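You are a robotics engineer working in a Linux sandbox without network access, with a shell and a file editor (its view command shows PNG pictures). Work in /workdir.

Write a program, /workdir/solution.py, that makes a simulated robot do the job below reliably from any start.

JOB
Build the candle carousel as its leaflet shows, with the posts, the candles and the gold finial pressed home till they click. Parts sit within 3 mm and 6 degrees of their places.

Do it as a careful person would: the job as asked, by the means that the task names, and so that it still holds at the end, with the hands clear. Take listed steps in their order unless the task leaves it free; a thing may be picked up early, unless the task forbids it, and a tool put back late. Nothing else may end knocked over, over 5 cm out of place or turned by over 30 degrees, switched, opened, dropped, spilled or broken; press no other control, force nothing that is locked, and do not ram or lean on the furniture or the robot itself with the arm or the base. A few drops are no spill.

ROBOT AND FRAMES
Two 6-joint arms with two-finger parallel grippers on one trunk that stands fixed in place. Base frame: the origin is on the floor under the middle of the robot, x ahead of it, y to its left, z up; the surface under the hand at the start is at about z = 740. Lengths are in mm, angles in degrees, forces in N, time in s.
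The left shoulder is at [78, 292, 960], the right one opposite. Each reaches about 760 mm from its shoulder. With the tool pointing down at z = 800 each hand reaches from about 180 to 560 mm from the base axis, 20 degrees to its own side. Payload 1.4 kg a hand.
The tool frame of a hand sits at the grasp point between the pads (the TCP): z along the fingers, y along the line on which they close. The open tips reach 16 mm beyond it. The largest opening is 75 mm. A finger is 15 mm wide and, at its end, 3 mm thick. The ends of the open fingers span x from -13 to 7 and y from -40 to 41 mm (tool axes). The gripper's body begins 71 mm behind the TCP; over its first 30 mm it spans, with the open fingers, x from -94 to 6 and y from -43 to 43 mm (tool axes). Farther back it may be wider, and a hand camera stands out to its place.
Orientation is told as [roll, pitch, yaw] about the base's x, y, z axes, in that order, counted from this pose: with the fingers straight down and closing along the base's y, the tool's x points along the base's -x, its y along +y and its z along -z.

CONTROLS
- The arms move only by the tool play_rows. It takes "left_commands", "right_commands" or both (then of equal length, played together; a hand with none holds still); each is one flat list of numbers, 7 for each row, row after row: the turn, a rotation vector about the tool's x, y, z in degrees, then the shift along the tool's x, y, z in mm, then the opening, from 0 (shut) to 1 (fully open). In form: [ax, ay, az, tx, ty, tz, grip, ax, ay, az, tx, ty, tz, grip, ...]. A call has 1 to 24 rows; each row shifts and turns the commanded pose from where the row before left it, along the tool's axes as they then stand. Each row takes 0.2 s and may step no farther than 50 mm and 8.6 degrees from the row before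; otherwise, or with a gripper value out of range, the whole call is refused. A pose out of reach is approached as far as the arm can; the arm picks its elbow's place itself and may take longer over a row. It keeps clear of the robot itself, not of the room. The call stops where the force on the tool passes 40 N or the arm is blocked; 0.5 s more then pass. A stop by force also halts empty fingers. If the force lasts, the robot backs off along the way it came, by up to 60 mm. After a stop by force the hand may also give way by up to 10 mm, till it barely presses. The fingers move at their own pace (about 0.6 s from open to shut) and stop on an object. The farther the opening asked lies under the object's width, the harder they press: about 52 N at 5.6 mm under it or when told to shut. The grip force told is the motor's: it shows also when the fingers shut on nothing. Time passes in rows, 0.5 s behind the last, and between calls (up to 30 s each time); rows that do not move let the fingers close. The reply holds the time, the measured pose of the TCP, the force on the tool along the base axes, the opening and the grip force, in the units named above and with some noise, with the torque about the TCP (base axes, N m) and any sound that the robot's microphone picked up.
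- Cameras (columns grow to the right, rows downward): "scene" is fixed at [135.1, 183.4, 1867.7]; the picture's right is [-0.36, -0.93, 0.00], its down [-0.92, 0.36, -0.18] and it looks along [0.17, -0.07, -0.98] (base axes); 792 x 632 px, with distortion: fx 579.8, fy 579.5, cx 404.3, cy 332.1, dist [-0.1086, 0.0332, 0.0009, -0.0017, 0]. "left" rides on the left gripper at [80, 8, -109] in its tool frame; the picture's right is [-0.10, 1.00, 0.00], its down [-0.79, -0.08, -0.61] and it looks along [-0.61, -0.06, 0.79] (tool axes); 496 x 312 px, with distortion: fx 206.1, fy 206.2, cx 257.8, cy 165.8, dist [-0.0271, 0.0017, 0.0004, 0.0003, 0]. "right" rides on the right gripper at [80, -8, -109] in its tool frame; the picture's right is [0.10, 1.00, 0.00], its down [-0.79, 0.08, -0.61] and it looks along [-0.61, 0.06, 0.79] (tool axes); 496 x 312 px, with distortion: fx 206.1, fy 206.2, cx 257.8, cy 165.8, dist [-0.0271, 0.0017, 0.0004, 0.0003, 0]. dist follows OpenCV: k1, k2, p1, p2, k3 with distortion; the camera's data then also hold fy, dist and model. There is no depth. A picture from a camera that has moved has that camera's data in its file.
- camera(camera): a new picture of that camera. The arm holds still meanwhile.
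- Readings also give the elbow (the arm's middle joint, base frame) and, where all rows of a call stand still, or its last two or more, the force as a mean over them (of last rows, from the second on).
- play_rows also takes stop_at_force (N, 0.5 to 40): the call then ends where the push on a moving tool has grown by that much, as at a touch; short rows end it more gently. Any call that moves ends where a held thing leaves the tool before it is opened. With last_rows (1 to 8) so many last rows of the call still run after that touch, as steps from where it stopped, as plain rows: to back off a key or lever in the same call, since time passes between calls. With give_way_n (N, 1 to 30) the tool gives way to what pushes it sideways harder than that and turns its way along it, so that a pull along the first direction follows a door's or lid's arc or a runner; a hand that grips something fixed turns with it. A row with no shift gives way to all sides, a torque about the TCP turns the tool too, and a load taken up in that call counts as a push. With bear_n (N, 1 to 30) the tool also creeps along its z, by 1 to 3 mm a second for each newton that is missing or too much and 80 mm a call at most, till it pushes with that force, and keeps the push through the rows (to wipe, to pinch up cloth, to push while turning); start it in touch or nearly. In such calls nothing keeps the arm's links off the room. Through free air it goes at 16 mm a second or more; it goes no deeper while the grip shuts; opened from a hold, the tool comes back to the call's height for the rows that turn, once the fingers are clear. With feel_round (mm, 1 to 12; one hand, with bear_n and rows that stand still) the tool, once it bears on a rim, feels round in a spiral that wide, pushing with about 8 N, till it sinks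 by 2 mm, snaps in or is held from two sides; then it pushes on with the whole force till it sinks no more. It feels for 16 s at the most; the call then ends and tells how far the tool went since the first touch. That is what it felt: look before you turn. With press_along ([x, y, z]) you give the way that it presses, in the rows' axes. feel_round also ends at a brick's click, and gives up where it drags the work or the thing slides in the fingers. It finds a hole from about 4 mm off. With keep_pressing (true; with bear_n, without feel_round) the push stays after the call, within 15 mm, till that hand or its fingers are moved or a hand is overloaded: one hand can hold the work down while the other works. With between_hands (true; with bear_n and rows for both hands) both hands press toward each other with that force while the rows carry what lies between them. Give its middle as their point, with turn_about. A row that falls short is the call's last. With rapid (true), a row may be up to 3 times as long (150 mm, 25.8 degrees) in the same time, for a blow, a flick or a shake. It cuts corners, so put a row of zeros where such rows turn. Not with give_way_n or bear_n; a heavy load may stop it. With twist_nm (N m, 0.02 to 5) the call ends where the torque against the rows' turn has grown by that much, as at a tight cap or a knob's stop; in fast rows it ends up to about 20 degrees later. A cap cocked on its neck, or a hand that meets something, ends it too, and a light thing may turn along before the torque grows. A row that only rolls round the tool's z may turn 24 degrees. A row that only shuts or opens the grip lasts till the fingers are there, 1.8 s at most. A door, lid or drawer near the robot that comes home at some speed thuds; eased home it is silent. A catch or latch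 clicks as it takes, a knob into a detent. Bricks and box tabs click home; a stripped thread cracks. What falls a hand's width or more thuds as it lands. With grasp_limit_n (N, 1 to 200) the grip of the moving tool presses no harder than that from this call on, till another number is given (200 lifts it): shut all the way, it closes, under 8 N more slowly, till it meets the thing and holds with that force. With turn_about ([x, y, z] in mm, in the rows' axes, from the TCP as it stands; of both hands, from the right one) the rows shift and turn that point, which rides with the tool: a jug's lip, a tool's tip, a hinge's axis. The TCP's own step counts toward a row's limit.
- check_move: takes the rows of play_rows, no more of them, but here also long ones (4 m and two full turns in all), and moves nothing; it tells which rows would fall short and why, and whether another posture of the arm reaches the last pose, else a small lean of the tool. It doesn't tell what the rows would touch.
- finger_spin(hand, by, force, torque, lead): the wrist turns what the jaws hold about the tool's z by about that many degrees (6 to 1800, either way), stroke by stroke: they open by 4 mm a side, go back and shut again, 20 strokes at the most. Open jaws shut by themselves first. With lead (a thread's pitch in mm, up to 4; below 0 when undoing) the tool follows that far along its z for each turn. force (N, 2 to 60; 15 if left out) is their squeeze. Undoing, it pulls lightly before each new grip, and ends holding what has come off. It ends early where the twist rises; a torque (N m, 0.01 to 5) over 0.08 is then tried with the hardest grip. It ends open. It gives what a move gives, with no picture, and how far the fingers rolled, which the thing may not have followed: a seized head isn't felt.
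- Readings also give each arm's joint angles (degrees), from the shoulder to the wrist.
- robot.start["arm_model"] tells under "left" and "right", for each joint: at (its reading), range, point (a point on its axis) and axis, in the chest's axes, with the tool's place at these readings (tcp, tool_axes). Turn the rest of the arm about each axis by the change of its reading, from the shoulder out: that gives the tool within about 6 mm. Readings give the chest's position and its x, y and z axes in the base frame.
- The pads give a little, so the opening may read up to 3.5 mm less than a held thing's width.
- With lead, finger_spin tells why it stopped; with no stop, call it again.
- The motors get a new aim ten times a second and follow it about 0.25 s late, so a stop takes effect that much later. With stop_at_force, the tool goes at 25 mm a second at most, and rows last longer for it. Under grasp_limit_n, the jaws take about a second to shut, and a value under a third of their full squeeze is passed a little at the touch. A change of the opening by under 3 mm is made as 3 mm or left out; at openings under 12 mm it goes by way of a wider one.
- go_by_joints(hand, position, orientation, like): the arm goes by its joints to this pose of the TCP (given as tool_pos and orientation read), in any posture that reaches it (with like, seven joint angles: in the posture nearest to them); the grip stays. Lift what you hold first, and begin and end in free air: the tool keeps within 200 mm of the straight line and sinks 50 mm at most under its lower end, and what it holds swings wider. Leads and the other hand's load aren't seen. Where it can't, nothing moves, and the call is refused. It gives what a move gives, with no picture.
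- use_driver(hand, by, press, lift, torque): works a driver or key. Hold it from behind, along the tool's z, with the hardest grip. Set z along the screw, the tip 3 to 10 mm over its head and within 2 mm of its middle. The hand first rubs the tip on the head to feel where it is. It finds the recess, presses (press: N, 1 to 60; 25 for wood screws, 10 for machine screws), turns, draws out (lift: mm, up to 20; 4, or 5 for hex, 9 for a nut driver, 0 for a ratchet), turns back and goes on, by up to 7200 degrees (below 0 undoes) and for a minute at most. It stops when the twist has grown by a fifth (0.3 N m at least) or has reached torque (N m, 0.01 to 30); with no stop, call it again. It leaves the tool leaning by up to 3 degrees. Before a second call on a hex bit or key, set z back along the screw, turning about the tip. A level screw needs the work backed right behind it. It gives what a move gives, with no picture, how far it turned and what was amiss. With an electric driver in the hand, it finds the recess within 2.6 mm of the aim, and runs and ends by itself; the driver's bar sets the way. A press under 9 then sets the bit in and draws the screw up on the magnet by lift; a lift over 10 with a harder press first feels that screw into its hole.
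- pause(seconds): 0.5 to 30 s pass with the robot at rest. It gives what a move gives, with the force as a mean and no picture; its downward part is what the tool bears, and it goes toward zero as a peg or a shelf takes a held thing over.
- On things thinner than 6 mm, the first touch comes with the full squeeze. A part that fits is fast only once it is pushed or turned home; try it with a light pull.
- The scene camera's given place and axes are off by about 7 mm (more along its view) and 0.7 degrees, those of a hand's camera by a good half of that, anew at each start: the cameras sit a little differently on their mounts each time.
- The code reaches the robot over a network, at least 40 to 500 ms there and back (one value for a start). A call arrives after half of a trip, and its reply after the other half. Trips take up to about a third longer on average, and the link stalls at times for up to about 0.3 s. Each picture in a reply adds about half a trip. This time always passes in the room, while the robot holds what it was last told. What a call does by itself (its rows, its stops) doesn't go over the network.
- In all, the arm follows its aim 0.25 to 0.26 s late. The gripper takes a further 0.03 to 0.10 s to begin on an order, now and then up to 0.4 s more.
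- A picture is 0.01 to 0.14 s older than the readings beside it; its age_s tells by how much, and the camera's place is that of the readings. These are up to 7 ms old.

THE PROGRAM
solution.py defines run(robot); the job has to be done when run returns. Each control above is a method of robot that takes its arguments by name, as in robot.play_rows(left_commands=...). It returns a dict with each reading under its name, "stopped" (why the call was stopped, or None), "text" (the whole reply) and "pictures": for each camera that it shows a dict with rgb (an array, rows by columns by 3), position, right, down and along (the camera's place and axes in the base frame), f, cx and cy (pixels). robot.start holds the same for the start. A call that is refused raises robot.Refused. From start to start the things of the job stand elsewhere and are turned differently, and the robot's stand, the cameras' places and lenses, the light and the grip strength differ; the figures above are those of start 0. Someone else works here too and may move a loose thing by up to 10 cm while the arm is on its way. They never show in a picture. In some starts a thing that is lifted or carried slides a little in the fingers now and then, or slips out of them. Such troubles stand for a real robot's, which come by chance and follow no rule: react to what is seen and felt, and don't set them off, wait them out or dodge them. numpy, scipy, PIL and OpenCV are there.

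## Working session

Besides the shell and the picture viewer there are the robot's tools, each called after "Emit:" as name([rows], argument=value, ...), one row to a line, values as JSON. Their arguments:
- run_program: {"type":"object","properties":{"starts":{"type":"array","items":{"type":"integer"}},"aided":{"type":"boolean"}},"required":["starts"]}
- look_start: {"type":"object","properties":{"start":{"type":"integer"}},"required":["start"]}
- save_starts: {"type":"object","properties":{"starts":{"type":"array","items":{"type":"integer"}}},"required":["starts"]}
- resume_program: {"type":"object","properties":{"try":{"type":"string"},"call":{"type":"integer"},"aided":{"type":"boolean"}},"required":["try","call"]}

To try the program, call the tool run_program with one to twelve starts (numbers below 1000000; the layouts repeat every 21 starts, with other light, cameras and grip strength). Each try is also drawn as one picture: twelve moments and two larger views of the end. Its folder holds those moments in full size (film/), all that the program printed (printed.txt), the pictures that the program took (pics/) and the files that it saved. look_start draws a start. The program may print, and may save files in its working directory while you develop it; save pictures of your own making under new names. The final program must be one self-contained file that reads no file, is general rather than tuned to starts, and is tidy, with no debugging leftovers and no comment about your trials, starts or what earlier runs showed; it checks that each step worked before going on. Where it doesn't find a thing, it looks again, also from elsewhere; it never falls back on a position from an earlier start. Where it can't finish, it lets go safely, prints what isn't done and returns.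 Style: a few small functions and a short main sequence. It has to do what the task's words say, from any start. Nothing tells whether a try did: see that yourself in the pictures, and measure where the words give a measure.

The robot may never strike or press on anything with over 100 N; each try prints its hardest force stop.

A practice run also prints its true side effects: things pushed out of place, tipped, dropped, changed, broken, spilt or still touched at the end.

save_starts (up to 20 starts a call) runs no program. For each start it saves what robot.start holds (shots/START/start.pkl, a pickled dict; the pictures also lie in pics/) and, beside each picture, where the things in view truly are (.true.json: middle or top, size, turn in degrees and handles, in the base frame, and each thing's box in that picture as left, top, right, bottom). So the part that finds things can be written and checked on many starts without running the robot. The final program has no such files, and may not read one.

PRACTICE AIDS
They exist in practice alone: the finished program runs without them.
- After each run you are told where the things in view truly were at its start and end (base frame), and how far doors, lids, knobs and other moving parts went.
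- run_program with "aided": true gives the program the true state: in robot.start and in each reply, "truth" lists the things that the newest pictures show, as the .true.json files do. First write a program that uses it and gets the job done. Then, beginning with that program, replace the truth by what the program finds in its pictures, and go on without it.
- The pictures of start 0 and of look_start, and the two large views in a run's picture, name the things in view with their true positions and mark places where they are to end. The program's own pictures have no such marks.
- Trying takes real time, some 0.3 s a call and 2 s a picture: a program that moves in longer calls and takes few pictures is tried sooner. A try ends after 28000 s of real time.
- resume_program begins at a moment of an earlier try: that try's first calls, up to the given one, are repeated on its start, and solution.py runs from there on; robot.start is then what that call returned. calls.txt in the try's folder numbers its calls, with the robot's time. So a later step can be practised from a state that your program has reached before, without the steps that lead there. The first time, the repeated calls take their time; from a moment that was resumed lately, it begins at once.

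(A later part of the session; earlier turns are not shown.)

```bash
cd /workdir && cat src/m_work.py; cat x/aid.py x/r6.py mk.py x/ed.py x/l.sh
```

```text
# ---------------------------------------------------------------- handling parts

class Builder(Shop):
    def neighbours(self, name):
        """The things that are fixed to the same foot as this one, the foot first."""
        foot = self.world.chain(name)[-1]
        return [other for other in THINGS if other in self.world.parent and other != name
                and self.world.chain(other)[-1] == foot and kind(other) not in ("candle", "toadstool", "tree")]

    def reach_for(self, name, side, T):
        """Brings the open fingers round a part, to pose T as the part stands now."""
        world, arm = self.world, self.use(side)
        arm.opening, on_part = PARTS[kind(name)].width + GAPE, inv(world.pose(name)) @ T
        room, hand = Room(world, side, T[0, 3] + 35), hand_shape(side, arm.opening)
        stands = [room.within_reach(lifted(T @ pose([0, 0, -back]), up))
                  for back, up in ((90, 0), (50, 40), (0, 75), (65, 0), (0, 50), (0, 35))]
        self.travel(side, max(stands, key=lambda X: min(room.clearance(X, hand), 15)))
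        if name not in self.look(side, *self.neighbours(name), name):
            raise Trouble(f"the {name} is not where it was")
        self.travel(side, world.pose(name) @ on_part, step=15)
        self.look(side, *self.neighbours(name), name)
        for _ in range(3):
            off = gap(arm.pose(), world.pose(name) @ on_part)[:3] @ arm.pose()[:3, :3]
            log('   grasp err', off)
            if np.abs(off).max() < 2.2:
                break
            arm.move(world.pose(name) @ on_part, 10)
        if np.abs(off).max() > 6:
            raise Trouble(f"the fingers did not get round the {name}")

    def close_on(self, name, side):
        world, arm, part = self.world, self.arms[side], PARTS[kind(name)]
        r = arm.grip(0)
        log('   width', arm.width, r[side + '_grip_force'], heard(r))
        if not -4 < arm.width - part.width < 2.5:
            arm.grip(part.width + GAPE)
            raise Trouble(f"the fingers did not close on the {name}")
        L, flat = world.relative(side, name), np.array([1, 0, 1])
        R = swing(L[:3, 2], unit(L[:3, 2] * flat)) @ L[:3, :3]
        if name == "bridge":
            R = swing(R[:, 0], unit(R[:, 0] * flat)) @ R
        world.put(name, side, pose(carry(L, part.height * UP) * flat - part.height * R[:, 2], R), doubts(0))
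        world.loosen(name, np.r_[0.8, 0.3, 0.8, np.array([0.5, 1.2, 0.5]) * DEG], part.height * R[:, 2])

    def check_hold(self, name, side, *others):
        """Makes sure that a part is still in the fingers, and finds how it sits there."""
        world, arm = self.world, self.arms[side]
        if arm.width < PARTS[kind(name)].width - 4.5:
            world.forget(name)
            raise Trouble(f"the {name} slipped out of the fingers")
        seen = self.look(side, *others, name)
        if name not in seen:
            for _ in range(8):
                world.allow_slip(name)
            if name not in self.look(side, name):
                raise Trouble(f"the {name} sits badly in the fingers")
        return seen

    def take(self, name, grip):
        self.reach_for(name, grip.side, grip.pick)
        self.close_on(name, grip.side)
        arm = self.arms[grip.side]
        r = arm.move(lifted(arm.pose(), LIFT), step=10)
        self.check_hold(name, grip.side)
        log('   in hand', D(gap(self.world.anchor[name], self.world.relative(grip.side, name))), heard(r))

    def let_go(self, name, side, parent, local, deviations):
        """Opens the fingers on a part that now rests at a pose in its parent, and draws the hand back."""
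        arm = self.arms[side]
        arm.follow([arm.motors + arm.slack])
        arm.grip(PARTS[kind(name)].width + GAPE)
        self.world.put(name, parent, local, deviations)
        room, hand, T = Room(self.world, side, arm.pose()[0, 3] + 35), self.world.hands[side], arm.pose()
        ways = [T @ pose([0, 0, -65]), lifted(T @ pose([0, 0, -35]), 35), lifted(T, 60), lifted(T, 35)]
        arm.move(max(ways, key=lambda X: min(room.clearance(nudged(T, gap(T, X) * share), hand)
                                             for share in (0.3, 0.6, 1))), step=12)

    def carrying(self, name, side, S, height, T):
        """The tool's pose, turned as near to T as can be, that holds a part at a height over the seat S."""
        L = self.world.relative(side, name)
        R = T[:3, :3] @ L[:3, :3]
        R = swing(R[:, 2], S[:3, 2]) @ R
        if name == "bridge":
            R = swing(R[:, 0], S[:3, 0] * np.sign(S[:3, 0] @ R[:, 0])) @ R
        return pose(carry(S, height * UP), R) @ inv(L)

    def set_down(self, name, poses):
        """Puts the held part on the table, in the first of these poses that the hand can give it."""
        side = self.world.parent[name]
        arm = self.arms[side]
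        for P in poses:
            T = placing(self.world, name, P, 25)[1]
            if T is not None:
                break
        else:
            raise Trouble(f"there is no place for the {name}")
        self.travel(side, lifted(T, 25))
        self.check_hold(name, side)
        arm.follow(arm.line(lifted(self.carrying(name, side, P, 0, T), -3), 4))
        here = self.world.pose(name)
        rest = pose(np.r_[here[:2, 3], P[2, 3]], swing(here[:3, 2], P[:3, 2]) @ here[:3, :3])
        self.let_go(name, side, None, rest, doubts([4, 4, 0.4], 0.2 if P[2, 2] > 0.7 else 2, 5))
        self.look(side, name)

    def over_seat(self, name, parent, seat):
        """Where a part's foot is from its seat."""
        return self.world.relative(parent, name)[:3, 3] - seat

    def thread(self, name, side, parent, seat, rim, T):
        """Lowers the held part past a rim that it meets at this height over its seat."""
        world, arm, shift = self.world, self.arms[side], np.zeros(3)

        def goal(height):
            return self.carrying(name, side, world.pose(parent) @ pose(seat + shift), height, T)

        def say(tag, r):
            L = world.relative(parent, name)
            log('   ', tag, 'off', self.over_seat(name, parent, seat) @ world.pose(parent)[:3, :3].T @ rz(arm.motors[0]), 'tilt', L[:2, 2] / DEG, 'yaw %.1f' % (np.arctan(L[1, 0] / L[0, 0]) / DEG) if name == 'bridge' else '', 'F', r[side + '_contact_force'], 't', r['t'], heard(r))

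        for attempt in range(9):
            say('hover', arm.move(goal(rim + 7), step=6))
            self.check_hold(name, side, *self.neighbours(parent), parent)
            say('near', arm.follow(arm.line(goal(rim + 1.5), 2)))
            say('enter', arm.follow(arm.line(goal(rim - 6), 2)))
            if self.over_seat(name, parent, seat)[2] > rim - 3.5:
                say('push', arm.follow(arm.line(goal(rim - 14), 3)))
            if self.over_seat(name, parent, seat)[2] < rim - 3.5:
                return
            self.check_hold(name, side, *self.neighbours(parent), parent)
            miss = self.over_seat(name, parent, seat) * [1, 1, 0]
            say('MISS', arm.reply)
            shift = np.clip(0.5 * shift - 0.5 * miss, -2, 2) + min(attempt, 3) * 0.5 * rz(2.3 * attempt)[:, 0]
        raise Trouble(f"the {name} did not go into its seat")

    def press(self, name, side, parent, seat):
        """Pushes the held part straight down, harder and harder, till it clicks."""
        arm = self.arms[side]
        q, foot = arm.motors + arm.slack, self.world.relative(side, name)[:3, 3]
        for force in (5, 11, 17, 23, 29, 35):
            if arm.clicked:
                return
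            r = arm.follow([q] * 2, [-0.7 * force * UP, -force * UP], foot, 2)
            log('    press', force, self.over_seat(name, parent, seat), r.get(side + '_mean force', r[side + '_contact_force']), r['t'], heard(r))
            if self.over_seat(name, parent, seat)[2] < -5 - 0.6 * force or arm.width < PARTS[kind(name)].width - 4.5:
                break

    def insert(self, name, parent, seats):
        """Brings the held part into one of some seats."""
        world, side, part = self.world, self.world.parent[name], PARTS[kind(name)]
        arm = self.arms[side]
        _, T, seat = max(((*placing(world, name, world.pose(parent) @ pose(seat), rise_from(name)), seat) for seat in seats),
                         key=lambda option: option[0])
        if T is None:
            raise Trouble(f"the {name} cannot reach its seat as it is held")
        arm.clicked = False
        self.travel(side, lifted(T, part.travel + 22))
        if "base" not in self.check_hold(name, side, *self.neighbours(parent), parent):
            raise Trouble("the base is not where it was")
        for rim in (part.travel, 16) if name == "bridge" else (part.travel,):
            self.thread(name, side, parent, seat, rim, T)
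        r = arm.follow(arm.line(self.carrying(name, side, world.pose(parent) @ pose(seat), -3, T), 4))
        log('    down', self.over_seat(name, parent, seat), r[side + '_contact_force'], heard(r))
        if part.clicks:
            self.press(name, side, parent, seat)
            arm.follow([arm.motors + arm.slack])
        R = world.relative(parent, name)[:3, :3]
        self.let_go(name, side, parent, pose(seat, swing(R[:, 2], UP) @ R), doubts([0.7, 0.7, 3], 1.5, 0.5 if name == 'bridge' else 6))
        seen = self.look(side, *self.neighbours(name), name)
        off = gap(world.anchor[name], world.relative(parent, name))
        log('   seated', name, D(off), 'clicked', arm.clicked, name in seen)
        world.put(name, parent, nudged(world.anchor[name], np.r_[0, 0, 0, 0, 0, off[5]]), doubts(0.3, 0.4, 0.3 if name == 'bridge' else 4))
        self.mounted.append(name)
        if name == "turntable":
            log('pegs', find_pegs(world, self.picture(side), side + " camera"))
            self.look(side, "base", name)

    def spin_turntable(self, angle):
        """Turns the turntable by its shaft, by up to this angle."""
        world, strokes = self.world, []
        P, way = world.pose("turntable"), int(np.sign(angle))
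        for side, lean in product(SIDES, (15, 30, 45)):
            room, hand, run = Room(world, side, P[0, 3] + 35), hand_shape(side, PARTS["turntable"].width + GAPE), []
            for T in tool_poses("turntable", P, hold("turntable", lean))[::way]:
                score = comfort(room, T, 0)
                run = run + [(score, T)] if score > 0 and room.clearance(T, hand) > 6 else []
                part = run[-round(abs(angle) / (10 * DEG)) - 1:]
                if len(part) > 1:
                    strokes.append((10 * len(part) + min(score for score, _ in part), side, [T for _, T in part]))
        if not strokes:
            raise Trouble("no hand can turn the turntable")
        _, side, poses = max(strokes, key=lambda stroke: stroke[0])
        log('  spin', angle / DEG, side, len(poses))
        arm = self.arms[side]
        self.reach_for("turntable", side, poses[0])
        arm.grip(0)
        L, start, P = world.relative(side, "turntable"), arm.pose(), world.pose("turntable")
        r = arm.follow([world.solve(side, P @ pose([0, 0, 0], rz(way * 5 * DEG * k)) @ inv(P) @ start)
                        for k in range(1, 2 * len(poses) - 1)])
        R = (inv(world.pose("base")) @ arm.pose() @ L)[:3, :3]
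        log('   spun', (inv(world.pose("base")) @ arm.pose() @ L)[:3, 3], r[side + '_contact_force'], arm.width, heard(r))
        self.let_go("turntable", side, "base", pose(STEPS[0][2][0], swing(R[:, 2], UP) @ R), doubts(0.3, 0.5, 6))
        self.look(side, "base", "turntable", *world.children("turntable"), "turntable")

    def face_peg(self, name, seats):
        """Turns the turntable so that a free peg faces the arm that takes this figure."""
        P = self.world.pose("turntable")
        side = max(holds(self.world, name, self.world.pose(name), LIFT), default=[["left"]],
                   key=lambda way: way[1][0] - np.linalg.norm(SHOULDERS[way[0][0]] - P[:3, 3]) / 10)[0][0]
        shoulder = carry(inv(P), SHOULDERS[side])
        self.spin_turntable(min((np.angle(complex(*shoulder[:2]) / complex(*seat[:2])) for seat in seats), key=abs))

    def bring_base_near(self):
        """Slides the base by its pin to where the hands can build on it."""
        world = self.world
        for _ in range(3):
            goal = None if buildable(world, world.pose("base")) else choose_base_pose(world)
            if goal is None:
                return
            P = world.pose("base")
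            log('move base', D(gap(P, goal)))
            options = []
            for side, lean in product(SIDES, PARTS["base"].leans):
                room = Room(world, side)
                poses = [T for T in tool_poses("base", P, hold("base", lean)) if comfort(room, goal @ inv(P) @ T, 25) > 25]
                options.append((*best_pose(room, "base", P, poses, 25), side))
            score, T, side = max(options, key=lambda option: option[0])
            if score < 0:
                raise Trouble("no hand can reach the base")
            arm = self.arms[side]
            self.reach_for("base", side, T)
            arm.grip(0)
            L = world.relative(side, "base")
            path = arm.line(goal @ inv(L), 8)
            pull = 3.5 * UP + 1.0 * unit(gap(P, goal)[:3])
            r = arm.follow(path, [pull] * len(path))
            now = arm.pose() @ L
            log('   dragged', D(gap(goal, now)), r[side + '_contact_force'], arm.width)
            self.let_go("base", side, None, pose(np.r_[now[:2, 3], TABLE], swing(now[:3, 2], UP) @ now[:3, :3]), doubts([5, 5, 0.3], 0.1, 6))
            self.look(side, "base")

    def held(self):
        return next((name for name in self.world.things() if self.world.parent[name] in SIDES), None)

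    def fetch(self, names, parent, seats):
        """Takes one of these parts so that it can go into one of these seats, or does what that needs first."""
        world = self.world
        self.survey("scene")
        self.find_missing()
        names = [name for name in names if name in world.parent]
        if not names or parent not in world.parent:
            raise Trouble("a part cannot be found")
        for name in names:
            if world.pose(name)[2, 2] < 0.7:
                self.inspect(name)
        on_pegs = kind(names[0]) in FIGURES
        options = [(grip, name) for name in names[:1 if on_pegs else None] for seat in seats
                   for grip in [choose_grip(world, name, world.pose(parent) @ pose(seat))] if grip]
        grip, name = max(options, key=lambda option: option[0].score, default=(None, names[0]))
        log(name, grip and '%.0f %s %d' % grip[:3], 't', max(a.reply['t'] for a in self.arms.values()))
        if on_pegs and (not grip or grip.score < GOOD_GRIP) and self.spins < 3:
            self.spins += 1
            return self.face_peg(name, seats)
        if grip:
            self.spins = 0
            return self.take(name, grip)
        relay = choose_relay(world, name, world.pose(parent) @ pose(seats[0]))
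        if not relay:
            raise Trouble(f"no hand can take the {name} to its seat")
        log('relay', relay[0][:3], relay[1][:3, 3], relay[1][:3, 2])
        self.take(name, relay[0])
        self.set_down(name, [relay[1], *free_poses(world, name)])

    spins = 0

    def free_seats(self, parent, seats):
        """The seats that may be filled next: any peg, else the farthest one."""
        free = sorted((np.array(seat, float) for seat in seats if not self.world.occupied(parent, seat)),
                      key=lambda seat: -carry(self.world.pose(parent), seat)[0])
        return free if parent == "turntable" else free[:1]

    def recover(self, troubles):
        """Draws the hands back and looks round; after repeated trouble puts the held part aside."""
        world, name = self.world, self.held()
        for side, arm in self.arms.items():
            if side not in self.parked:
                if not world.children(side):
                    arm.grip(min(75, max(arm.opening, arm.width + GAPE)))
                room = Room(world, side, arm.pose()[0, 3] + 35)
                arm.move(room.within_reach(lifted(arm.pose(), 45)), 12)
                self.survey(side)
        self.survey("scene")
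        if name and troubles % 2 == 0:
            self.check_hold(name, world.parent[name])
            self.set_down(name, free_poses(world, name))

    def build(self):
        self.take_stock()
        self.bring_base_near()
        for names, parent, seats in STEPS:
            troubles, shaken = 0, False
            while todo := [name for name in names if name not in self.mounted]:
                try:
                    if shaken:
                        shaken = False
                        self.recover(troubles)
                    if self.held():
                        self.insert(self.held(), parent, self.free_seats(parent, seats))
                    else:
                        self.fetch(todo, parent, self.free_seats(parent, seats))
                except Trouble as trouble:
                    log('TROUBLE', trouble)
                    troubles, shaken = troubles + 1, True
                    if troubles > 4:
                        return
        self.park(*SIDES)
import pickle, time, sys
np.set_printoptions(precision=2,suppress=True,linewidth=170)
NAMES={'carousel base':'base','carousel turntable':'turntable','wooden fir tree':'tree','wooden toadstool':'toadstool','green bridge':'bridge','carousel fan wheel':'fan','turned post':'post','red carousel candle':'candle','gold finial':'finial','drilled storage block':'block'}
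LOG=[]
def put_truth(world,things,sd=.4):
    n={}
    for t in things:
        k=NAMES.get(t['name'])
        if not k: continue
        n[k]=n.get(k,0)+1;name=k+(f' {n[k]}' if k in('toadstool','post','candle') else '')
        if k=='finial':
            R=rz(t['yaw']*DEG)@ry(-t['tilt']*DEG);T=pose(np.array(t['centre'])-17*R[:,2],R)
        else: T=pose(t['centre'][:2]+[745 if k in('post','candle') else 740],rz((t['yaw']+30*(k=='turntable'))*DEG))
        world.put(name,None,T,doubts([sd,sd,.3],.1,.4))
def dump(name='log.pkl'): pickle.dump(LOG,open(name,'wb'))
class Spy:
    def __init__(s,robot): s.r=robot;s.start=robot.start;s.last=None
    def __getattr__(s,k):
        f=getattr(s.r,k)
        def g(**kw):
            s.last=f(**kw);return s.last
        return g
def D(v): return v/doubts(1,1,1)
def view_pose(world,side,P,dist,yaw,tilt,elev):
    R=facing(yaw,tilt);ray=rz(yaw)@[np.cos(elev),0,-np.sin(elev)]
    return pose(P-dist*ray-R@world.relative(side,side+' camera')[:3,3],R)
def heard(r): return ' / '.join(l for l in r['text'].split('\n') if not l.startswith(('left_','right_','chest','t:','stops so far','left joints','right joints')))
def snap(W,side,data,tag,**k):
    cam=side+' camera'
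    LOG.append(dict(tag=tag,side=side,pic=data,tints=list(W.tints[side]),cam=W.pose(cam),poses={n:W.pose(n) for n in W.things()+list(SIDES)},opening={s:W.hands[s].extent[:4,1].max()*-2 for s in SIDES},**k))
def run(robot):
    try: Builder(Spy(robot)).build()
    except Exception:
        import traceback;traceback.print_exc(file=sys.stdout)
    finally: dump()
import sys,json,subprocess,glob
# mk.py runfile [start ...]: builds solution.py with the aids; TRUTH from the saved start of that layout
args=sys.argv[1:];extra=['x/aid.py']
if len(args)>1:
    th={}
    for s in (int(args[1])%21,int(args[1])%21+21):
        for f in glob.glob(f'shots/{s}/pics/000_*.true.json'):
            for t in json.load(open(f))['things']: th[(t['name'],tuple(t['centre']))]={k:t[k] for k in('name','centre','yaw','tilt')}
    open('x/_truth.py','w').write('TRUTH='+repr(list(th.values()))+'\n');extra.append('x/_truth.py');print(len(th),'things')
subprocess.run(['python3','build.py']+extra+[args[0]])
def sub(f,a,b):
    f='/workdir/src/'+f+'.py';s=open(f).read();assert s.count(a)==1,(f,s.count(a),a);open(f,'w').write(s.replace(a,b))
def between(f,a,b,new):
    f='/workdir/src/'+f+'.py';s=open(f).read();i=s.index(a);j=s.index(b,i) if b else len(s);open(f,'w').write(s[:i]+new+s[j:])
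#!/bin/bash
# l.sh RUN [pattern] : compact log without travel/survey lines
sed 's/  */ /g; s/toadstool/toad/g; s/turntable/tt/g; s/\[ /[/g' runs/$1*/log.txt | grep -v "^ travel\|^ survey\|^pegs\|^ -\?0\.\|^ grasp\|^ width" | cut -c1-${W:-150}
```

```bash
cd /workdir && cat x/dev.py x/mock.py x/show.py x/show2.py x/d3.py x/q2.py; ls runs; ls runs/015_start42 runs/015_start42/film | head -50
```

```text
import sys,glob,pickle,json,inspect,os
os.environ['OMP_NUM_THREADS']=os.environ['OPENBLAS_NUM_THREADS']='1'
sys.path[:0]=['/workdir','/workdir/x']
for f in sorted(glob.glob('/workdir/src/*.py')): exec(compile(open(f).read(),f,'exec'))
from mont import mont
from scipy.spatial import cKDTree
np.set_printoptions(precision=2,suppress=True,linewidth=170)
def defaults(f): return {k:v.default for k,v in inspect.signature(f).parameters.items()}
def truth(s):
    th={}
    for c in ('scene','left','right'):
        for t in json.load(open(f'/workdir/shots/{s}/pics/000_{c}.true.json'))['things']: th[(t['name'],tuple(t['centre']))]=t
    return list(th.values())
def start(s): return pickle.load(open(f'/workdir/shots/{s}/start.pkl','rb'))
def cov(t,r): return np.diag(np.r_[np.ones(3)*t,np.ones(3)*r*DEG]**2)
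def draw(pic,shape,T,others=(),box=500,pad=10,up=None):
    o=Outline(pic,shape,T,others,up);u=o.pixels
    if not len(u): return np.zeros((50,50,3),np.uint8)
    x0,y0=np.maximum(u.min(0).astype(int)-pad,0);x1,y1=np.minimum(u.max(0).astype(int)+pad,pic.size)
    s=min(box/(x1-x0),box/(y1-y0),9)
    im=cv2.resize(np.clip(pic.rgb[y0:y1,x0:x1,::-1]*170,0,255).astype(np.uint8),None,fx=s,fy=s,interpolation=cv2.INTER_CUBIC)
    d,q=o.candidates(pic,2);ok=((abs(d)<.7)&(q>.2)).any(1)
    for p,k in zip(u,ok): cv2.circle(im,tuple((((p-[x0,y0]+.5)*s-.5)*16).astype(int)),18,(255,255,0) if k else (255,0,255),-1,cv2.LINE_AA,4)
    return cv2.rotate(im,cv2.ROTATE_180) if pic.size[0]==496 else im
def joint(build,P,free,views,widths=(1.5,1.2,1,.8,.6,.5,.4,.4),psig=2.,quiet=False):
    """views: list of dict(pic,T,others,sig)"""
    P=dict(P);P0=dict(P);n=len(free)
    for v in views: v.setdefault('T0',v['T'])
    for w in widths:
        sh=build(**P);alt=[build(**{**P,k:P[k]+.02}) for k in free]
        A=np.eye(n)/psig**2;b=np.array([P0[k]-P[k] for k in free])/psig**2;keep=[];E=[]
        for v in views:
            pic,T=v['pic'],v['T'];o=Outline(pic,sh,T,v.get('others',()),v.get('up'))
            d,q=o.candidates(pic,3);J=o.rates(pic,T);eye=inv(T)[:3,3];step=2.5*np.linalg.norm(carry(T,sh.middle))/pic.focal[0]
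            K=[]
            for a in alt:
                X=a.borders(eye,step)[0];dist,i=cKDTree(X).query(o.points)
                K.append(((pic.project(carry(T,X[i]))-o.pixels)*o.normals).sum(1)/.02*(dist<.06))
            K=np.array(K).T.reshape(len(d),n);bel=q*np.exp(-.5*(d/w)**2);bel/=bel.sum(1,keepdims=True)+.25;W=bel.sum(1)/w**2;r=(bel*d).sum(1)/w**2
            pr=np.linalg.inv(v.get('sig',cov(10,3)));H=(J.T*W)@J+pr;g=J.T@r-pr@gap(v['T0'],T);B=(K.T*W)@J;Hi=np.linalg.inv(H)
            A+=(K.T*W)@K-B@Hi@B.T;b+=K.T@r-B@Hi@g;keep.append((Hi,g,B));E.append(((bel*d*d).sum(),bel.sum(),(bel.sum(1)>.4).sum(),len(d)))
        x=np.linalg.solve(A,b)
        for k,y in zip(free,x): P[k]+=y
        for v,(Hi,g,B) in zip(views,keep): v['T']=nudged(v['T'],Hi@(g-B.T@x))
    E=np.sum(E,0);sd=np.sqrt(np.diag(np.linalg.inv(A)))
    if not quiet: print('rms %.3f found %.2f'%(np.sqrt(E[0]/E[1]),E[2]/E[3]),' '.join(f'{k}={P[k]:.2f}'+(f'~{s:.1f}' if s>.15 else '') for k,s in zip(free,sd)))
    return P
# kinematic dry run of the whole logic with an ideal arm and an oracle for vision
exec(open('/workdir/x/q2.py').read().split("if __name__")[0])
from scipy.spatial.transform import Rotation as Rot
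class Mock:
    def __init__(s,st):
        s.start=st;s.T={x:tool_reading(st,x) for x in SIDES};s.o={x:75. for x in SIDES};s.t=0;s.last=None;s.shop=None
    def rep(s,text=''):
        r=dict(t=round(s.t,1),stopped=None,text=text)
        for x in SIDES:
            r[x+'_tool_pos']=s.T[x][:3,3]+SHOULDERS[x];r[x+'_orientation']=Rot.from_matrix(s.T[x][:3,:3]@DOWNWARD).as_euler('xyz')/DEG;r[x+'_opening']=s.o[x];r[x+'_contact_force']=0;r[x+'_grip_force']=0
        return r
    def go_by_joints(s,**k): return s.rep()
    def play_rows(s,**k):
        for x in SIDES:
            for r in np.reshape(k.get(x+'_commands',[]),(-1,7)):
                s.T[x]=s.T[x]@pose(r[3:6],turn(r[:3]*DEG));s.t+=.2
                s.o[x]=r[6]*75 if r[6] else s.shop.wanted
        s.t+=.6;return s.rep()
LINES=[]
def log(*w): LINES.append(' '.join(map(str,w)))
FRICTION=FRICTION*1e-6;BACKLASH=BACKLASH*0
def find_pegs(*a): pass
class B(Builder):
    def look(s,side,*n): return list(n)
    def survey(s,side): pass
    def picture(s,side): pass
    def inspect(s,name): s.view(carry(s.world.pose(name),s.world.shape(name).middle),200)
    def reach_for(s,name,*a): s.wanted=PARTS[kind(name)].width-1;super().reach_for(name,*a)
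    def press(s,*a): s.arms[a[1]].clicked=True
_route=Room.route
def route(s,a,b,hand,load=()):
    r=_route(s,a,b,hand,load)
    if r is None: log('no route',sys._getframe(2).f_code.co_name,*['%s c%.0f r%.0f q%s'%(T[:3,3].round(),s.clearance(T,hand,load),s.reserve(T)[1],(s.reserve(T)[0]/DEG).round()) for T in (a,b)])
    return r
Room.route=route
def dry(s):
    m=Mock(start(s));b=B(m);m.shop=b;W=world_of(s)
    if 'block' not in W.parent:
        W.put('block',None,pose([520,-140,740],rz(-1.5)),doubts(1))
        for n,p in zip(('post 1','post 2','candle 1','candle 2','candle 3','candle 4'),((0,30),(60,30),(-60,-30),(0,-30),(60,-30),(-60,30))): W.put(n,'block',pose([*p,5]),doubts(.5,.5))
    for n in W.things(): b.world.put(n,W.parent[n],W.anchor[n],doubts(.3))
    for a in b.arms.values(): a.learn_lag=lambda:0
    LINES.clear();t0=time.time()
    try: b.build()
    except Exception as e:
        import traceback;LINES.append('TROUBLE '+(repr(e) if isinstance(e,RuntimeError) else traceback.format_exc()[-420:]))
    print(s,'%.0fs cpu %.0fs sim'%(time.time()-t0,m.t),len(b.mounted),'|'.join(l.strip().split(' t ')[0].replace('toadstool','toad').replace('left','l').replace('right','r') for l in LINES if l.startswith(('TROUBLE','relay','move base','  spin','no ','the ')) or 'v' in sys.argv and not l.startswith('   ')),flush=True)
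if __name__=='__main__':
    for s in sys.argv[1:]:
        if s!='v': dry(int(s))
# show.py RUN idx[,idx...] [names] : logged pictures with the believed outlines
exec(open('/workdir/x/dev.py').read())
L=pickle.load(open(glob.glob(f'/workdir/runs/{sys.argv[1]}*/log.pkl')[0] if not os.path.isdir('/workdir/runs/'+sys.argv[1]) else f'/workdir/runs/{sys.argv[1]}/log.pkl','rb'));ims=[]
idx=[int(i) for i in sys.argv[2].split(',')];raw='raw' in sys.argv;only=[a for a in sys.argv[3:] if a!='raw']
for i in idx:
    e=L[i];P=Picture(e['pic'],list(e['tints']));eye=inv(e['cam']);B={n:(hand_shape(n,round(e['opening'][n]*2)/2) if n in SIDES else SHAPES[kind(n)],eye@T) for n,T in e['poses'].items()}
    W_=900 if len(idx)<=4 else 620;x0,y0,x1,y1=0,0,*P.size
    if only:
        u=np.vstack([P.project(carry(B[n][1],B[n][0].extent)) for n in only if n in B]);x0,y0=np.maximum(u.min(0).astype(int)-25,0);x1,y1=np.minimum(u.max(0).astype(int)+25,P.size)
    s=min(W_/(x1-x0),W_*.64/(y1-y0));im=cv2.resize(np.ascontiguousarray(e['pic']['rgb'][y0:y1,x0:x1,::-1]),None,fx=s,fy=s,interpolation=cv2.INTER_CUBIC)
    for n,(sh,T) in ({} if raw else B).items():
        o=Outline(P,sh,T,[b for m,b in B.items() if m!=n],eye[:3,2])
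        if not len(o.points): continue
        d,q=o.candidates(P,2);ok=((abs(d)<.7)&(q>.2)).any(1)
        for p,k in zip(o.pixels,ok): cv2.circle(im,tuple((((p-[x0,y0]+.5)*s-.5)*16).astype(int)),14,(255,255,0) if k else (255,0,255),-1,cv2.LINE_AA,4)
    if e['side']!='scene': im=cv2.rotate(im,cv2.ROTATE_180)
    cv2.putText(im,f"{i} {e['side']}",(4,16),0,.55,(0,0,255),2);ims.append(im)
c=2 if len(ims)<=4 else 3;h=max(i.shape[0] for i in ims);w=max(i.shape[1] for i in ims);c=max(c,min(len(ims),1860//w));c=min(c,len(ims))
out=np.zeros((h*-(-len(ims)//c),w*c,3),np.uint8)
for k,im in enumerate(ims): out[k//c*h:k//c*h+im.shape[0],k%c*w:k%c*w+im.shape[1]]=im
cv2.imwrite('/workdir/v/s.png',out)
# show2.py RUN idx:name ... : crops round one thing per picture
exec(open('/workdir/x/dev.py').read())
ims=[];cache={}
run=sys.argv[1]
for a in sys.argv[2:]:
    if a[0]=='@': run=a[1:];continue
    if run not in cache: cache[run]=pickle.load(open(glob.glob(f'/workdir/runs/{run}*/log.pkl')[0],'rb'))
    i,n=a.split(':');e=cache[run][int(i)];n=n.replace('_',' ');P=Picture(e['pic'],list(e['tints']));eye=inv(e['cam'])
    B={m:(hand_shape(m,round(e['opening'][m]*2)/2) if m in SIDES else SHAPES[kind(m)],eye@T) for m,T in e['poses'].items()}
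    u=P.project(carry(B[n][1],B[n][0].extent));c=(u.min(0)+u.max(0))/2;h=np.ptp(u,axis=0).max()/2+22;s=450/(2*h)
    im=cv2.warpAffine(np.ascontiguousarray((255*(e['pic']['rgb'][...,::-1]/255.)**.7).astype(np.uint8)),np.array([[s,0,-s*(c[0]-h)],[0,s,-s*(c[1]-h)]]),(450,450),flags=cv2.INTER_CUBIC)
    for m,(sh,T) in B.items():
        if m in SIDES: continue
        o=Outline(P,sh,T,[b for k,b in B.items() if k!=m],eye[:3,2])
        if not len(o.points): continue
        d,q=o.candidates(P,2);ok=((abs(d)<.7)&(q>.2)).any(1)
        for p,k in zip(o.pixels,ok): cv2.circle(im,tuple(((p-c+h)*s*16).astype(int)),20,(255,255,0) if k else (255,0,255),-1,cv2.LINE_AA,4)
    if e['side']!='scene': im=cv2.rotate(im,cv2.ROTATE_180)
    cv2.putText(im,f"{run[-2:]} {i}",(4,16),0,.55,(0,0,255),2);ims.append(im)
c=min(4,len(ims));out=np.zeros((450*-(-len(ims)//c),450*c,3),np.uint8)
for k,im in enumerate(ims): out[k//c*450:k//c*450+450,k%c*450:k%c*450+450]=im
cv2.imwrite('/workdir/v/s.png',out)
# replay search on logged pictures: d3.py RUN idx name
exec(open('/workdir/x/dev.py').read());exec(open('/workdir/x/aid.py').read())
run=sys.argv[1];L=pickle.load(open(f'runs/{run}/log.pkl','rb'));n=sys.argv[3];ims=[]
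for i in map(int,sys.argv[2].split(',')):
    e=L[i];W=World(start(0));P=Picture(e['pic'],list(e['tints']));cam='scene camera';W.put(cam,None,e['cam'],doubts(1,.2,.2))
    for m,T in e['poses'].items():
        if m in SIDES: W.put(m,None,inv(forward(W.joints[m]))@T,doubts(0));W.put(m,None,T,doubts(0))
        elif m!=n: W.put(m,None,T,doubts(.5))
    W.bodies=lambda c,b:[(hand_shape(m,round(e['opening'][m])) if m in SIDES else SHAPES[kind(m)],inv(e['cam'])@T) for m,T in e['poses'].items() if m!=n]
    sp=unexplained_patches(W,P,cam,n);sc=search(W,P,cam,n);print(i,sp[:,:2].tolist(),'%.2f'%sc,W.pose(n)[:3,2:].T if n in W.parent else '')
    if n in W.parent:
        T=W.relative(cam,n);print('   ',W.fit(P,cam,n)[3],likeness(P,W.shape(n),T,W.bodies(0,0)));ims.append(draw(P,W.shape(n),T,W.bodies(0,0),250))
if ims: cv2.imwrite('v/s.png',np.hstack([np.pad(im,((0,260-im.shape[0]),(0,5),(0,0))) for im in ims]))
exec(open('/workdir/x/dev.py').read());exec(open('/workdir/x/aid.py').read());import copy
def world_of(s):
    th={}
    for k in (s%21,s%21+21):
        if k<40:
            for t in truth(k): th[(t['name'],tuple(t['centre']))]=t
    th=list(th.values());W=World(start(s));put_truth(W,[t for t in th if NAMES.get(t['name']) not in('post','candle')])
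    for n,p in zip(('post 1','post 2','candle 1','candle 2','candle 3','candle 4'),((0,30),(60,30),(-60,-30),(0,-30),(60,-30),(-60,30))):
        if 'block' in W.parent: W.put(n,'block',pose([*p,5]),doubts(.5,.5))
    return W
def seats(W):
    far=lambda p:-carry(W.pose('base'),[*p,0])[0]
    return [('turntable','base',pose([0,0,22.6]))]+[(n,'turntable',pose([*p,6])) for n,p in zip(('toadstool 1','toadstool 2','tree'),PEGS)]+[(f'post {k+1}','base',pose([*p,18])) for k,p in enumerate(sorted(SOCKETS,key=far))]+[(f'candle {k+1}','base',pose([*p,20])) for k,p in enumerate(sorted(CUPS,key=far))]+[('bridge','base',pose([0,0,148])),('fan','turntable',pose([0,0,145])),('finial','turntable',pose([0,0,169]))]
if __name__=='__main__':
  for s in map(int,sys.argv[1:]):
    W=world_of(s);out=[];t0=time.time()
    for n,par,L in seats(W):
        if kind(n) not in('toadstool','tree'):
            pl=dict(holds(W,n,W.pose(par)@L,rise_from(n)));g=best_grip(n,dict(holds(W,n,W.pose(n),25,pl)),pl) if n in W.parent else None
            out.append(f'{n[:3]} '+(f'{g.side[0]}{g.lean}:{g.score:.0f}' if g else 'RELAY' if pl else 'NOPLACE')+f'/{max([v[0] for v in pl.values()],default=0):.0f}')
        W.put(n,par,L,doubts(.1))
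    print(s,W.pose('base')[:2,3],'%.0fs'%(time.time()-t0),' '.join(out),flush=True)
003_start3
004_start1
005_start1
006_start1
006_start23
006_start36
007_start2
008_start2
009_start2
010_start2
011_start2
012_start2
012_start23
013_start2
013_start3
013_start5
014_start2
014_start3
014_start5
015_start40
015_start42
015_start45
015_start57
016_start57
017_start57
018_start57
runs/015_start42:
calls.txt
film
film.png
log.pkl
log.txt
pics
printed.txt
solution.py

runs/015_start42/film:
00_0s.png
01_58s.png
02_116s.png
03_196s.png
04_288s.png
05_429s.png
06_585s.png
07_680s.png
08_799s.png
09_866s.png
10_962s.png
11_1062s.png
```

View /workdir/start0/pics/000_scene.png

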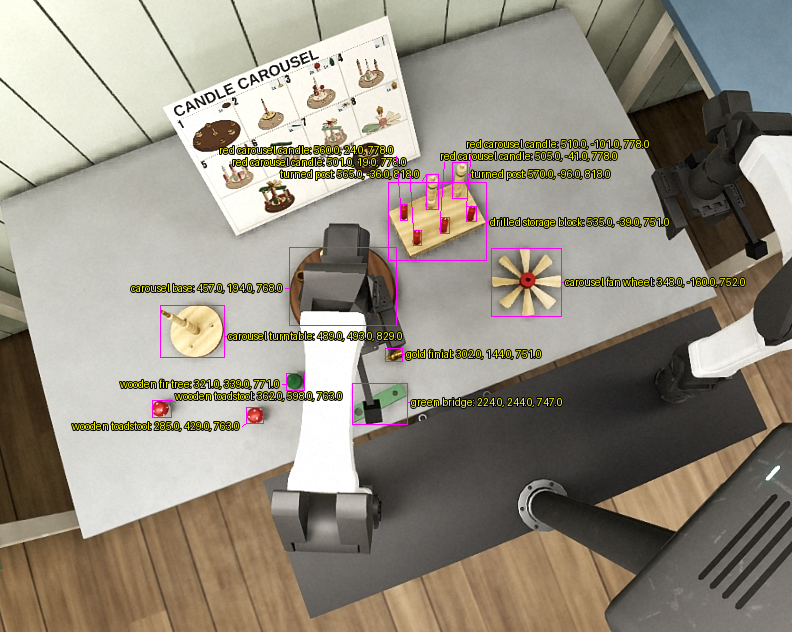

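```bash
cd /workdir && W=170 bash x/l.sh 015_start42 | head -330 | tail -n +1 | awk 'NR<=60 || NR>200'
```

```text
tt 110 left 20 t 114.5
 look 11 tt 0.71 d=1.2
 look 12 tt 0.68 d=1.0
 look 13 tt 0.70 d=0.8
 in hand [-0.29 -0.34 -0.49 0.06 -0.22 -0.02] 
 look 14 base 0.88 d=1.4, tt 0.69 d=0.3
 hover off [-1.3 -0.28 42.83] tilt [0.29 -0.08] F [0.2, -1.9, 0.8] t 135.8 
 look 15 base 0.84 d=1.1, tt 0.65 d=0.1
 near off [-0.63 -0.16 38.01] tilt [0.09 -0.03] F [0.9, 0.1, 0.3] t 138.4 
 enter off [-0.4 0.09 29.29] tilt [-0.03 -0.01] F [-0.7, 0.0, 0.5] t 140.8 
 down [0.66 0.4 0.72] [1.5, 0.0, 2.7] 
 look 16 base 0.89 d=0.8, tt 0.76 d=1.3
 seated tt [0.07 0.2 1.2 -0.12 -0.15 0.52] clicked False True
 look 17 base 0.89 d=0.1, tt 0.76 d=0.5
toad 1 108 left 46 t 149.2
 look 19 toad 1 0.74 d=2.1
 look 20 toad 1 0.79 d=1.7
 look 21 toad 1 0.40 d=0.0
 look 22 toad 1 0.40 d=0.0
TROUBLE the toad 1 sits badly in the fingers
 look 25 base 0.79 d=2.4, tt 0.81 d=1.6, toad 1 0.67 d=11.3
 hover off [-1.6 -0.94 17.86] tilt [0.04 -0.05] F [-4.5, 1.0, 1.0] t 179.3 
 look 26 base 0.75 d=1.7, tt 0.64 d=2.8, toad 1 0.74 d=0.1
 near off [0.55 -1.44 14.39] tilt [-0.6 0.53] F [-5.0, -0.3, 1.1] t 183.2 
 enter off [4.43 -0.53 11.82] tilt [-1.25 0.16] F [-4.0, 2.5, 5.5] t 185.8 
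 push off [3.4 -0.16 3.24] tilt [-1.22 0.01] F [-3.4, 1.1, 5.4] t 188.2 
 down [3.53 0.19 3.64] [-5.7, 2.5, 4.2] 
 look 27 base 0.77 d=4.6, tt 0.92 d=3.2, toad 1 0.79 d=1.2
 seated toad 1 [0.32 -0.37 -0.6 0.09 1.24 0.02] clicked False True
toad 2 103 left 46 t 195.7
 look 29 toad 2 0.79 d=1.1
 look 30 toad 2 0.75 d=1.0
 look 31 toad 2 0.49 d=0.5
 in hand [-0.38 0.02 0.09 -0.54 -0.12 0.56] 
 look 32 base 0.76 d=0.8, tt 0.85 d=0.5, toad 2 0.58 d=8.3
 hover off [-0.67 -0.56 17.45] tilt [0.04 0.12] F [0.9, 0.4, 0.7] t 229.1 
 look 33 base 0.72 d=1.0, tt 0.83 d=0.2, toad 2 0.64 d=0.8
 near off [0.49 0.06 13.46] tilt [0.32 -0.11] F [0.2, 1.1, 1.5] t 231.9 
 enter off [0.81 -0.19 6.21] tilt [-0.01 0.03] F [0.9, -0.6, 0.8] t 234.7 
 down [6.8 -3.55 4.9 ] [-0.5, 0.7, 3.3] 
 look 34 base 0.78 d=0.5, tt 0.90 d=0.2, toad 2 0.04 d=0.0
 seated toad 2 [-0. -0. 0. 0. -0. -0.] clicked False False
tree 98 left 0 t 242.3
 look 36 tree 0.90 d=0.6
 look 37 tree 0.89 d=0.5
 look 38 tree 0.97 d=0.5
 in hand [-0.52 0.14 -0.16 -0.48 -0.1 -0. ] 
 look 39 base 0.85 d=0.9, tt 0.71 d=1.4, tree 0.93 d=0.1
 hover off [1.24 0.3 19.13] tilt [-0.22 0.02] F [-1.9, 1.2, 1.5] t 267.1 
 look 40 base 0.84 d=1.2, tt 0.63 d=0.9, tree 0.84 d=0.1
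 near off [1.46 1.78 14.65] tilt [-0.49 -0.32] F [-1.5, -0.2, 0.4] t 269.5 
 enter off [3.31 1.21 9.3 ] tilt [-0.72 -0.13] F [-3.3, 0.3, 1.7] t 271.5 
 push off [3.51 0.78 8.29] tilt [-0.86 -0.14] F [2.1, -0.5, 6.4] t 273.4 
 look 41 base 0.85 d=0.4, tt 0.67 d=4.5, tree 0.81 d=0.2
 MISS off [3.37 1.51 10.39] tilt [-3.86 -0.68] F [2.1, -0.5, 6.4] t 273.4 
 hover off [0.51 0.96 19.39] tilt [-0.32 -0.18] F [-4.9, 1.0, -0.4] t 277.6 
 look 42 base 0.83 d=1.5, tt 0.66 d=4.8, tree 0.85 d=0.0
 near off [-0.92 -0.58 10.4 ] tilt [0.32 -0.28] F [5.5, -0.9, 1.0] t 287.9 
 enter off [-0.1 -1.11 9.98] tilt [-0.07 -0.08] F [6.2, -0.4, 1.5] t 290.5 
 push off [-0.13 -0.86 8.68] tilt [-0.32 -0.1 ] F [3.6, -0.7, 6.6] t 292.7 
 look 101 candle 1 0.89 d=5.8
 in hand [-2.9 0.11 6.83 0. -4.75 -0.02] 
 look 102 tt 0.67 d=1.2, post 1 0.72 d=1.4, base 0.74 d=0.2, candle 1 0.73 d=1.0
 hover off [0.48 -0.16 18.1 ] tilt [-0.16 -0.17] F [4.5, 5.0, 0.1] t 659.0 
 look 103 tt 0.73 d=1.4, post 1 0.79 d=0.8, base 0.77 d=0.2, candle 1 0.69 d=0.3
 near off [0.04 0.48 12.18] tilt [-0.08 -0.07] F [-3.4, -4.6, -0.9] t 660.8 
 enter off [0.18 0.52 4.55] tilt [-0.17 -0.19] F [0.3, 1.4, -0.2] t 662.6 
 down [-0.08 0.71 3.97] [3.9, 4.6, 5.0] 
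 press 5 [-0.7 0.05 3.39] [-0.47, -0.39, 4.86] 665.4 
 press 11 [-1.2 -0.53 2.06] [-1.25, -1.81, 11.53] 666.8 
 press 17 [-1.5 -0.93 1.32] [2.03, 3.12, 15.77] 668.2 
 press 23 [-3.12 -2.38 -0.4 ] [-1.31, -1.49, 20.66] 669.7 
 press 29 [-4.87 -4.3 -2.81] [-1.1, -1.57, 23.53] 671.1 
 press 35 [-0.13 1.17 4.82] [2.34, 3.44, 29.38] 672.7 stopped in row 5 (right hand): the arm was blocked; the commanded pose is now the measured one
 look 104 base 0.79 d=0.3, tt 0.64 d=0.2, post 1 0.76 d=0.2, post 2 0.91 d=0.2, candle 1 0.10 d=0.0
 seated candle 1 [0. -0. 0. 0. -0. -0.] clicked False False
candle 2 110 left 25 t 679.1
 look 106 block 0.94 d=1.0, candle 2 0.76 d=0.1
 look 107 block 0.96 d=0.5, candle 2 0.79 d=0.4
 look 108 candle 2 0.90 d=0.6
 in hand [-0.08 0.14 -0.58 -0.18 0.4 0.09] 
 look 109 tt 0.85 d=0.6, post 1 0.71 d=1.0, post 2 0.95 d=0.1, base 0.88 d=0.2, candle 2 0.85 d=2.6
 hover off [0.25 0.45 16.45] tilt [0.05 0.56] F [1.9, -0.6, -0.7] t 718.7 
 look 110 tt 0.88 d=0.7, post 1 0.71 d=0.5, post 2 0.82 d=0.1, base 0.83 d=0.2, candle 2 0.87 d=0.1
 near off [0.39 -0.61 12.81] tilt [0.15 0.25] F [-1.6, 2.3, 10.3] t 721.1 
 enter off [0.47 -0.08 12. ] tilt [-0.02 0.25] F [-7.6, 1.1, 16.2] t 723.5 
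 push off [0.61 -0.58 11.49] tilt [-0.12 0.27] F [-10.3, 3.6, 25.0] t 726.4 
 look 111 tt 0.83 d=1.9, post 1 0.66 d=0.3, post 2 0.82 d=0.2, base 0.79 d=0.2, candle 2 0.85 d=0.1
 MISS off [2.12 -0.17 12.72] tilt [-0.39 0.26] F [-10.3, 3.6, 25.0] t 726.4 
 hover off [1.01 0.53 17.08] tilt [-0.43 0.13] F [0.0, 0.1, -1.5] t 728.3 
 look 112 tt 0.80 d=1.7, post 1 0.73 d=0.5, post 2 0.71 d=0.1, base 0.83 d=0.1, candle 2 0.81 d=0.1
 near off [1.28 -0.46 13.11] tilt [-0.41 0.26] F [-2.3, 2.0, 9.0] t 730.6 
 enter off [1.01 0.14 12.18] tilt [-0.61 0.18] F [-5.6, 1.1, 15.7] t 732.9 
 push off [1.46 0.21 11.38] tilt [-0.77 0.31] F [-10.3, 1.2, 24.4] t 735.7 
 look 113 tt 0.83 d=1.6, post 1 0.68 d=0.3, post 2 0.87 d=0.2, base 0.82 d=0.2, candle 2 0.83 d=0.1
 MISS off [3.35 0. 12.66] tilt [-1.02 0.38] F [-10.3, 1.2, 24.4] t 735.7 
 hover off [0.18 1.37 18.03] tilt [-0.47 0.25] F [-0.1, -0.4, -2.1] t 737.8 
 look 114 tt 0.82 d=1.3, post 1 0.78 d=0.4, post 2 0.73 d=0.1, base 0.85 d=0.2, candle 2 0.85 d=2.5
 near off [-1.34 0.02 8.84] tilt [0.08 0.1 ] F [-3.2, 1.0, -0.2] t 743.7 
 enter off [-1.5 0.3 1.22] tilt [-0.05 0.06] F [0.4, 0.5, 1.5] t 745.3 
 down [-0.78 0.46 -0.31] [-4.7, 0.0, 9.7] 
 press 5 [-1.25 0.67 -0.31] [-0.89, -0.28, 7.74] 748.1 
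 press 11 [-1.72 0.76 -1. ] [-0.92, 0.07, 13.13] 749.5 
 press 17 [-3.27 1.18 -2.6 ] [-0.44, -0.5, 19.2] 750.9 heard: snap
 look 115 base 0.89 d=0.4, tt 0.85 d=0.2, post 1 0.82 d=0.3, post 2 0.86 d=0.2, candle 2 0.96 d=1.9
 seated candle 2 [0.12 0.18 1.87 0.24 0.2 -0.02] clicked True True
bridge 97 left 15 t 757.4
 look 117 bridge 0.99 d=1.2
 look 118 bridge 0.66 d=1.1
 look 119 bridge 0.70 d=1.5
 in hand [1.27 0.03 -0.74 0. -0.05 0.11] 
 look 120 tt 0.77 d=0.7, base 0.91 d=0.3, bridge 0.95 d=0.3
 hover off [-1.42 -1.05 57.89] tilt [-0.18 0.1 ] yaw -0.0 F [3.8, -1.1, 1.3] t 785.3 
 look 121 tt 0.80 d=0.7, base 0.88 d=0.2, bridge 0.92 d=0.1
 near off [1.01 0.54 52.52] tilt [-0.14 0.04] yaw 0.2 F [0.6, -0.5, 0.9] t 787.1 
 enter off [-2.27 0.6 41.35] tilt [0.49 -0.17] yaw 0.2 F [3.9, -1.1, 1.1] t 789.2 
 hover off [0.72 0.1 21.36] tilt [-0.27 0.05] yaw -0.1 F [2.3, 0.7, 5.6] t 791.4 
 look 122 tt 0.67 d=2.4, base 0.92 d=0.2, bridge 0.94 d=0.0
 near off [1.51 0.11 21.12] tilt [-0.76 0.26] yaw -0.1 F [1.2, -0.4, 5.7] t 793.2 
 enter off [3.97 0.04 20.67] tilt [-1.56 0.53] yaw -0.1 F [0.9, 0.4, 8.6] t 795.5 
 push off [-0.48 0.14 0.37] tilt [0.05 -0.02] yaw -0.1 F [0.3, -0.2, 3.2] t 797.7 
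 down [-0.43 0.29 -0.57] [2.2, -0.4, 7.2] 
 look 123 base 0.83 d=1.2, tt 0.84 d=3.0, bridge 0.99 d=0.5
 seated bridge [0.02 0.26 -0.38 -0.32 0.14 -0. ] clicked False True
fan 85 left 35 t 804.1
 look 125 fan 0.79 d=4.1
 look 126 fan 0.76 d=1.5
 look 127 fan 0.12 d=0.0
 look 128 fan 0.16 d=0.0
TROUBLE the fan sits badly in the fingers
TROUBLE the fan cannot reach its seat as it is held
 look 133 fan 0.79 d=2.6
 look 134 fan 0.76 d=0.1
 look 135 fan 0.80 d=4.4
fan 87 left 35 t 847.0
 look 137 fan 0.79 d=4.5
 look 138 fan 0.75 d=2.0
 look 139 fan 0.80 d=0.5
 in hand [-0.48 -0.08 -0.1 -0.69 -0.03 -1.09] 
TROUBLE the fan cannot reach its seat as it is held
 look 142 base 0.88 d=1.3, bridge 0.66 d=0.5, post 2 0.78 d=0.5, tt 0.76 d=0.3, fan 0.76 d=9.9
 hover off [-4.86 -0.76 44.32] tilt [0.12 0.17] F [2.6, -0.3, 1.3] t 877.2 
 look 143 base 0.97 d=0.1, bridge 0.67 d=0.5, post 2 0.80 d=0.4, tt 0.69 d=0.7, fan 0.76 d=0.3
 near off [-3.51 1.71 30.97] tilt [0.82 -0.26] F [3.1, -1.1, 1.8] t 880.7 
 enter off [-3.46 0.06 26. ] tilt [0.73 -0.23] F [2.1, 1.0, 1.4] t 882.7 
 down [0.31 0.14 0.2 ] [-0.2, 1.1, 6.6] 
 look 144 tt 0.60 d=0.3, bridge 0.61 d=0.3, post 2 0.89 d=0.3, fan 0.76 d=0.8
 seated fan [-0.55 0.34 0.04 1.09 -0.2 0.13] clicked False True
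finial 100 right 100 t 896.6
 look 147 finial 0.79 d=1.5
 look 148 finial 0.54 d=0.6
 look 149 finial 0.65 d=0.8
 in hand [-0.64 -0.05 0.5 -0.01 -0.35 -0.05] 
 look 150 fan 0.69 d=4.5, bridge 0.48 d=0.3, finial 0.61 d=0.9
TROUBLE the base is not where it was
 look 153 fan 0.76 d=1.5, bridge 0.69 d=0.2
 look 154 
TROUBLE the finial sits badly in the fingers
 look 157 finial 0.60 d=4.3
 look 158 finial 0.71 d=1.3
 look 159 finial 0.81 d=1.5
finial 105 left 84 t 982.3
 look 162 finial 0.83 d=1.4
 look 163 finial 0.68 d=0.7
 look 164 finial 0.74 d=1.5
 in hand [-1.2 -0.2 -0.94 0.05 0.59 -0.44] 
 look 165 fan 0.69 d=3.3, bridge 0.28 d=0.0, tt 0.70 d=0.3, finial 0.58 d=0.0
TROUBLE the base is not where it was
 look 168 fan 0.60 d=1.7, bridge 0.80 d=0.2, post 1 0.11 d=0.0, post 2 0.62 d=0.1, tt 0.73 d=0.1, finial 0.69 d=0.1
TROUBLE the base is not where it was
 look 171 finial 0.58 d=4.5
 look 172 finial 0.80 d=0.3
 look 173 finial 0.79 d=1.7
finial 104 left 84 t 1039.6
 look 176 finial 0.79 d=1.5
 look 177 finial 0.77 d=0.5
 look 178 finial 0.78 d=1.3
 in hand [-1.09 -0.18 -0.74 0.02 0.74 -0.2 ] 
 look 179 fan 0.62 d=1.3, bridge 0.87 d=0.0, post 1 0.16 d=0.0, post 2 0.54 d=0.1, tt 0.68 d=0.1, finial 0.62 d=0.2
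TROUBLE the base is not where it was
```

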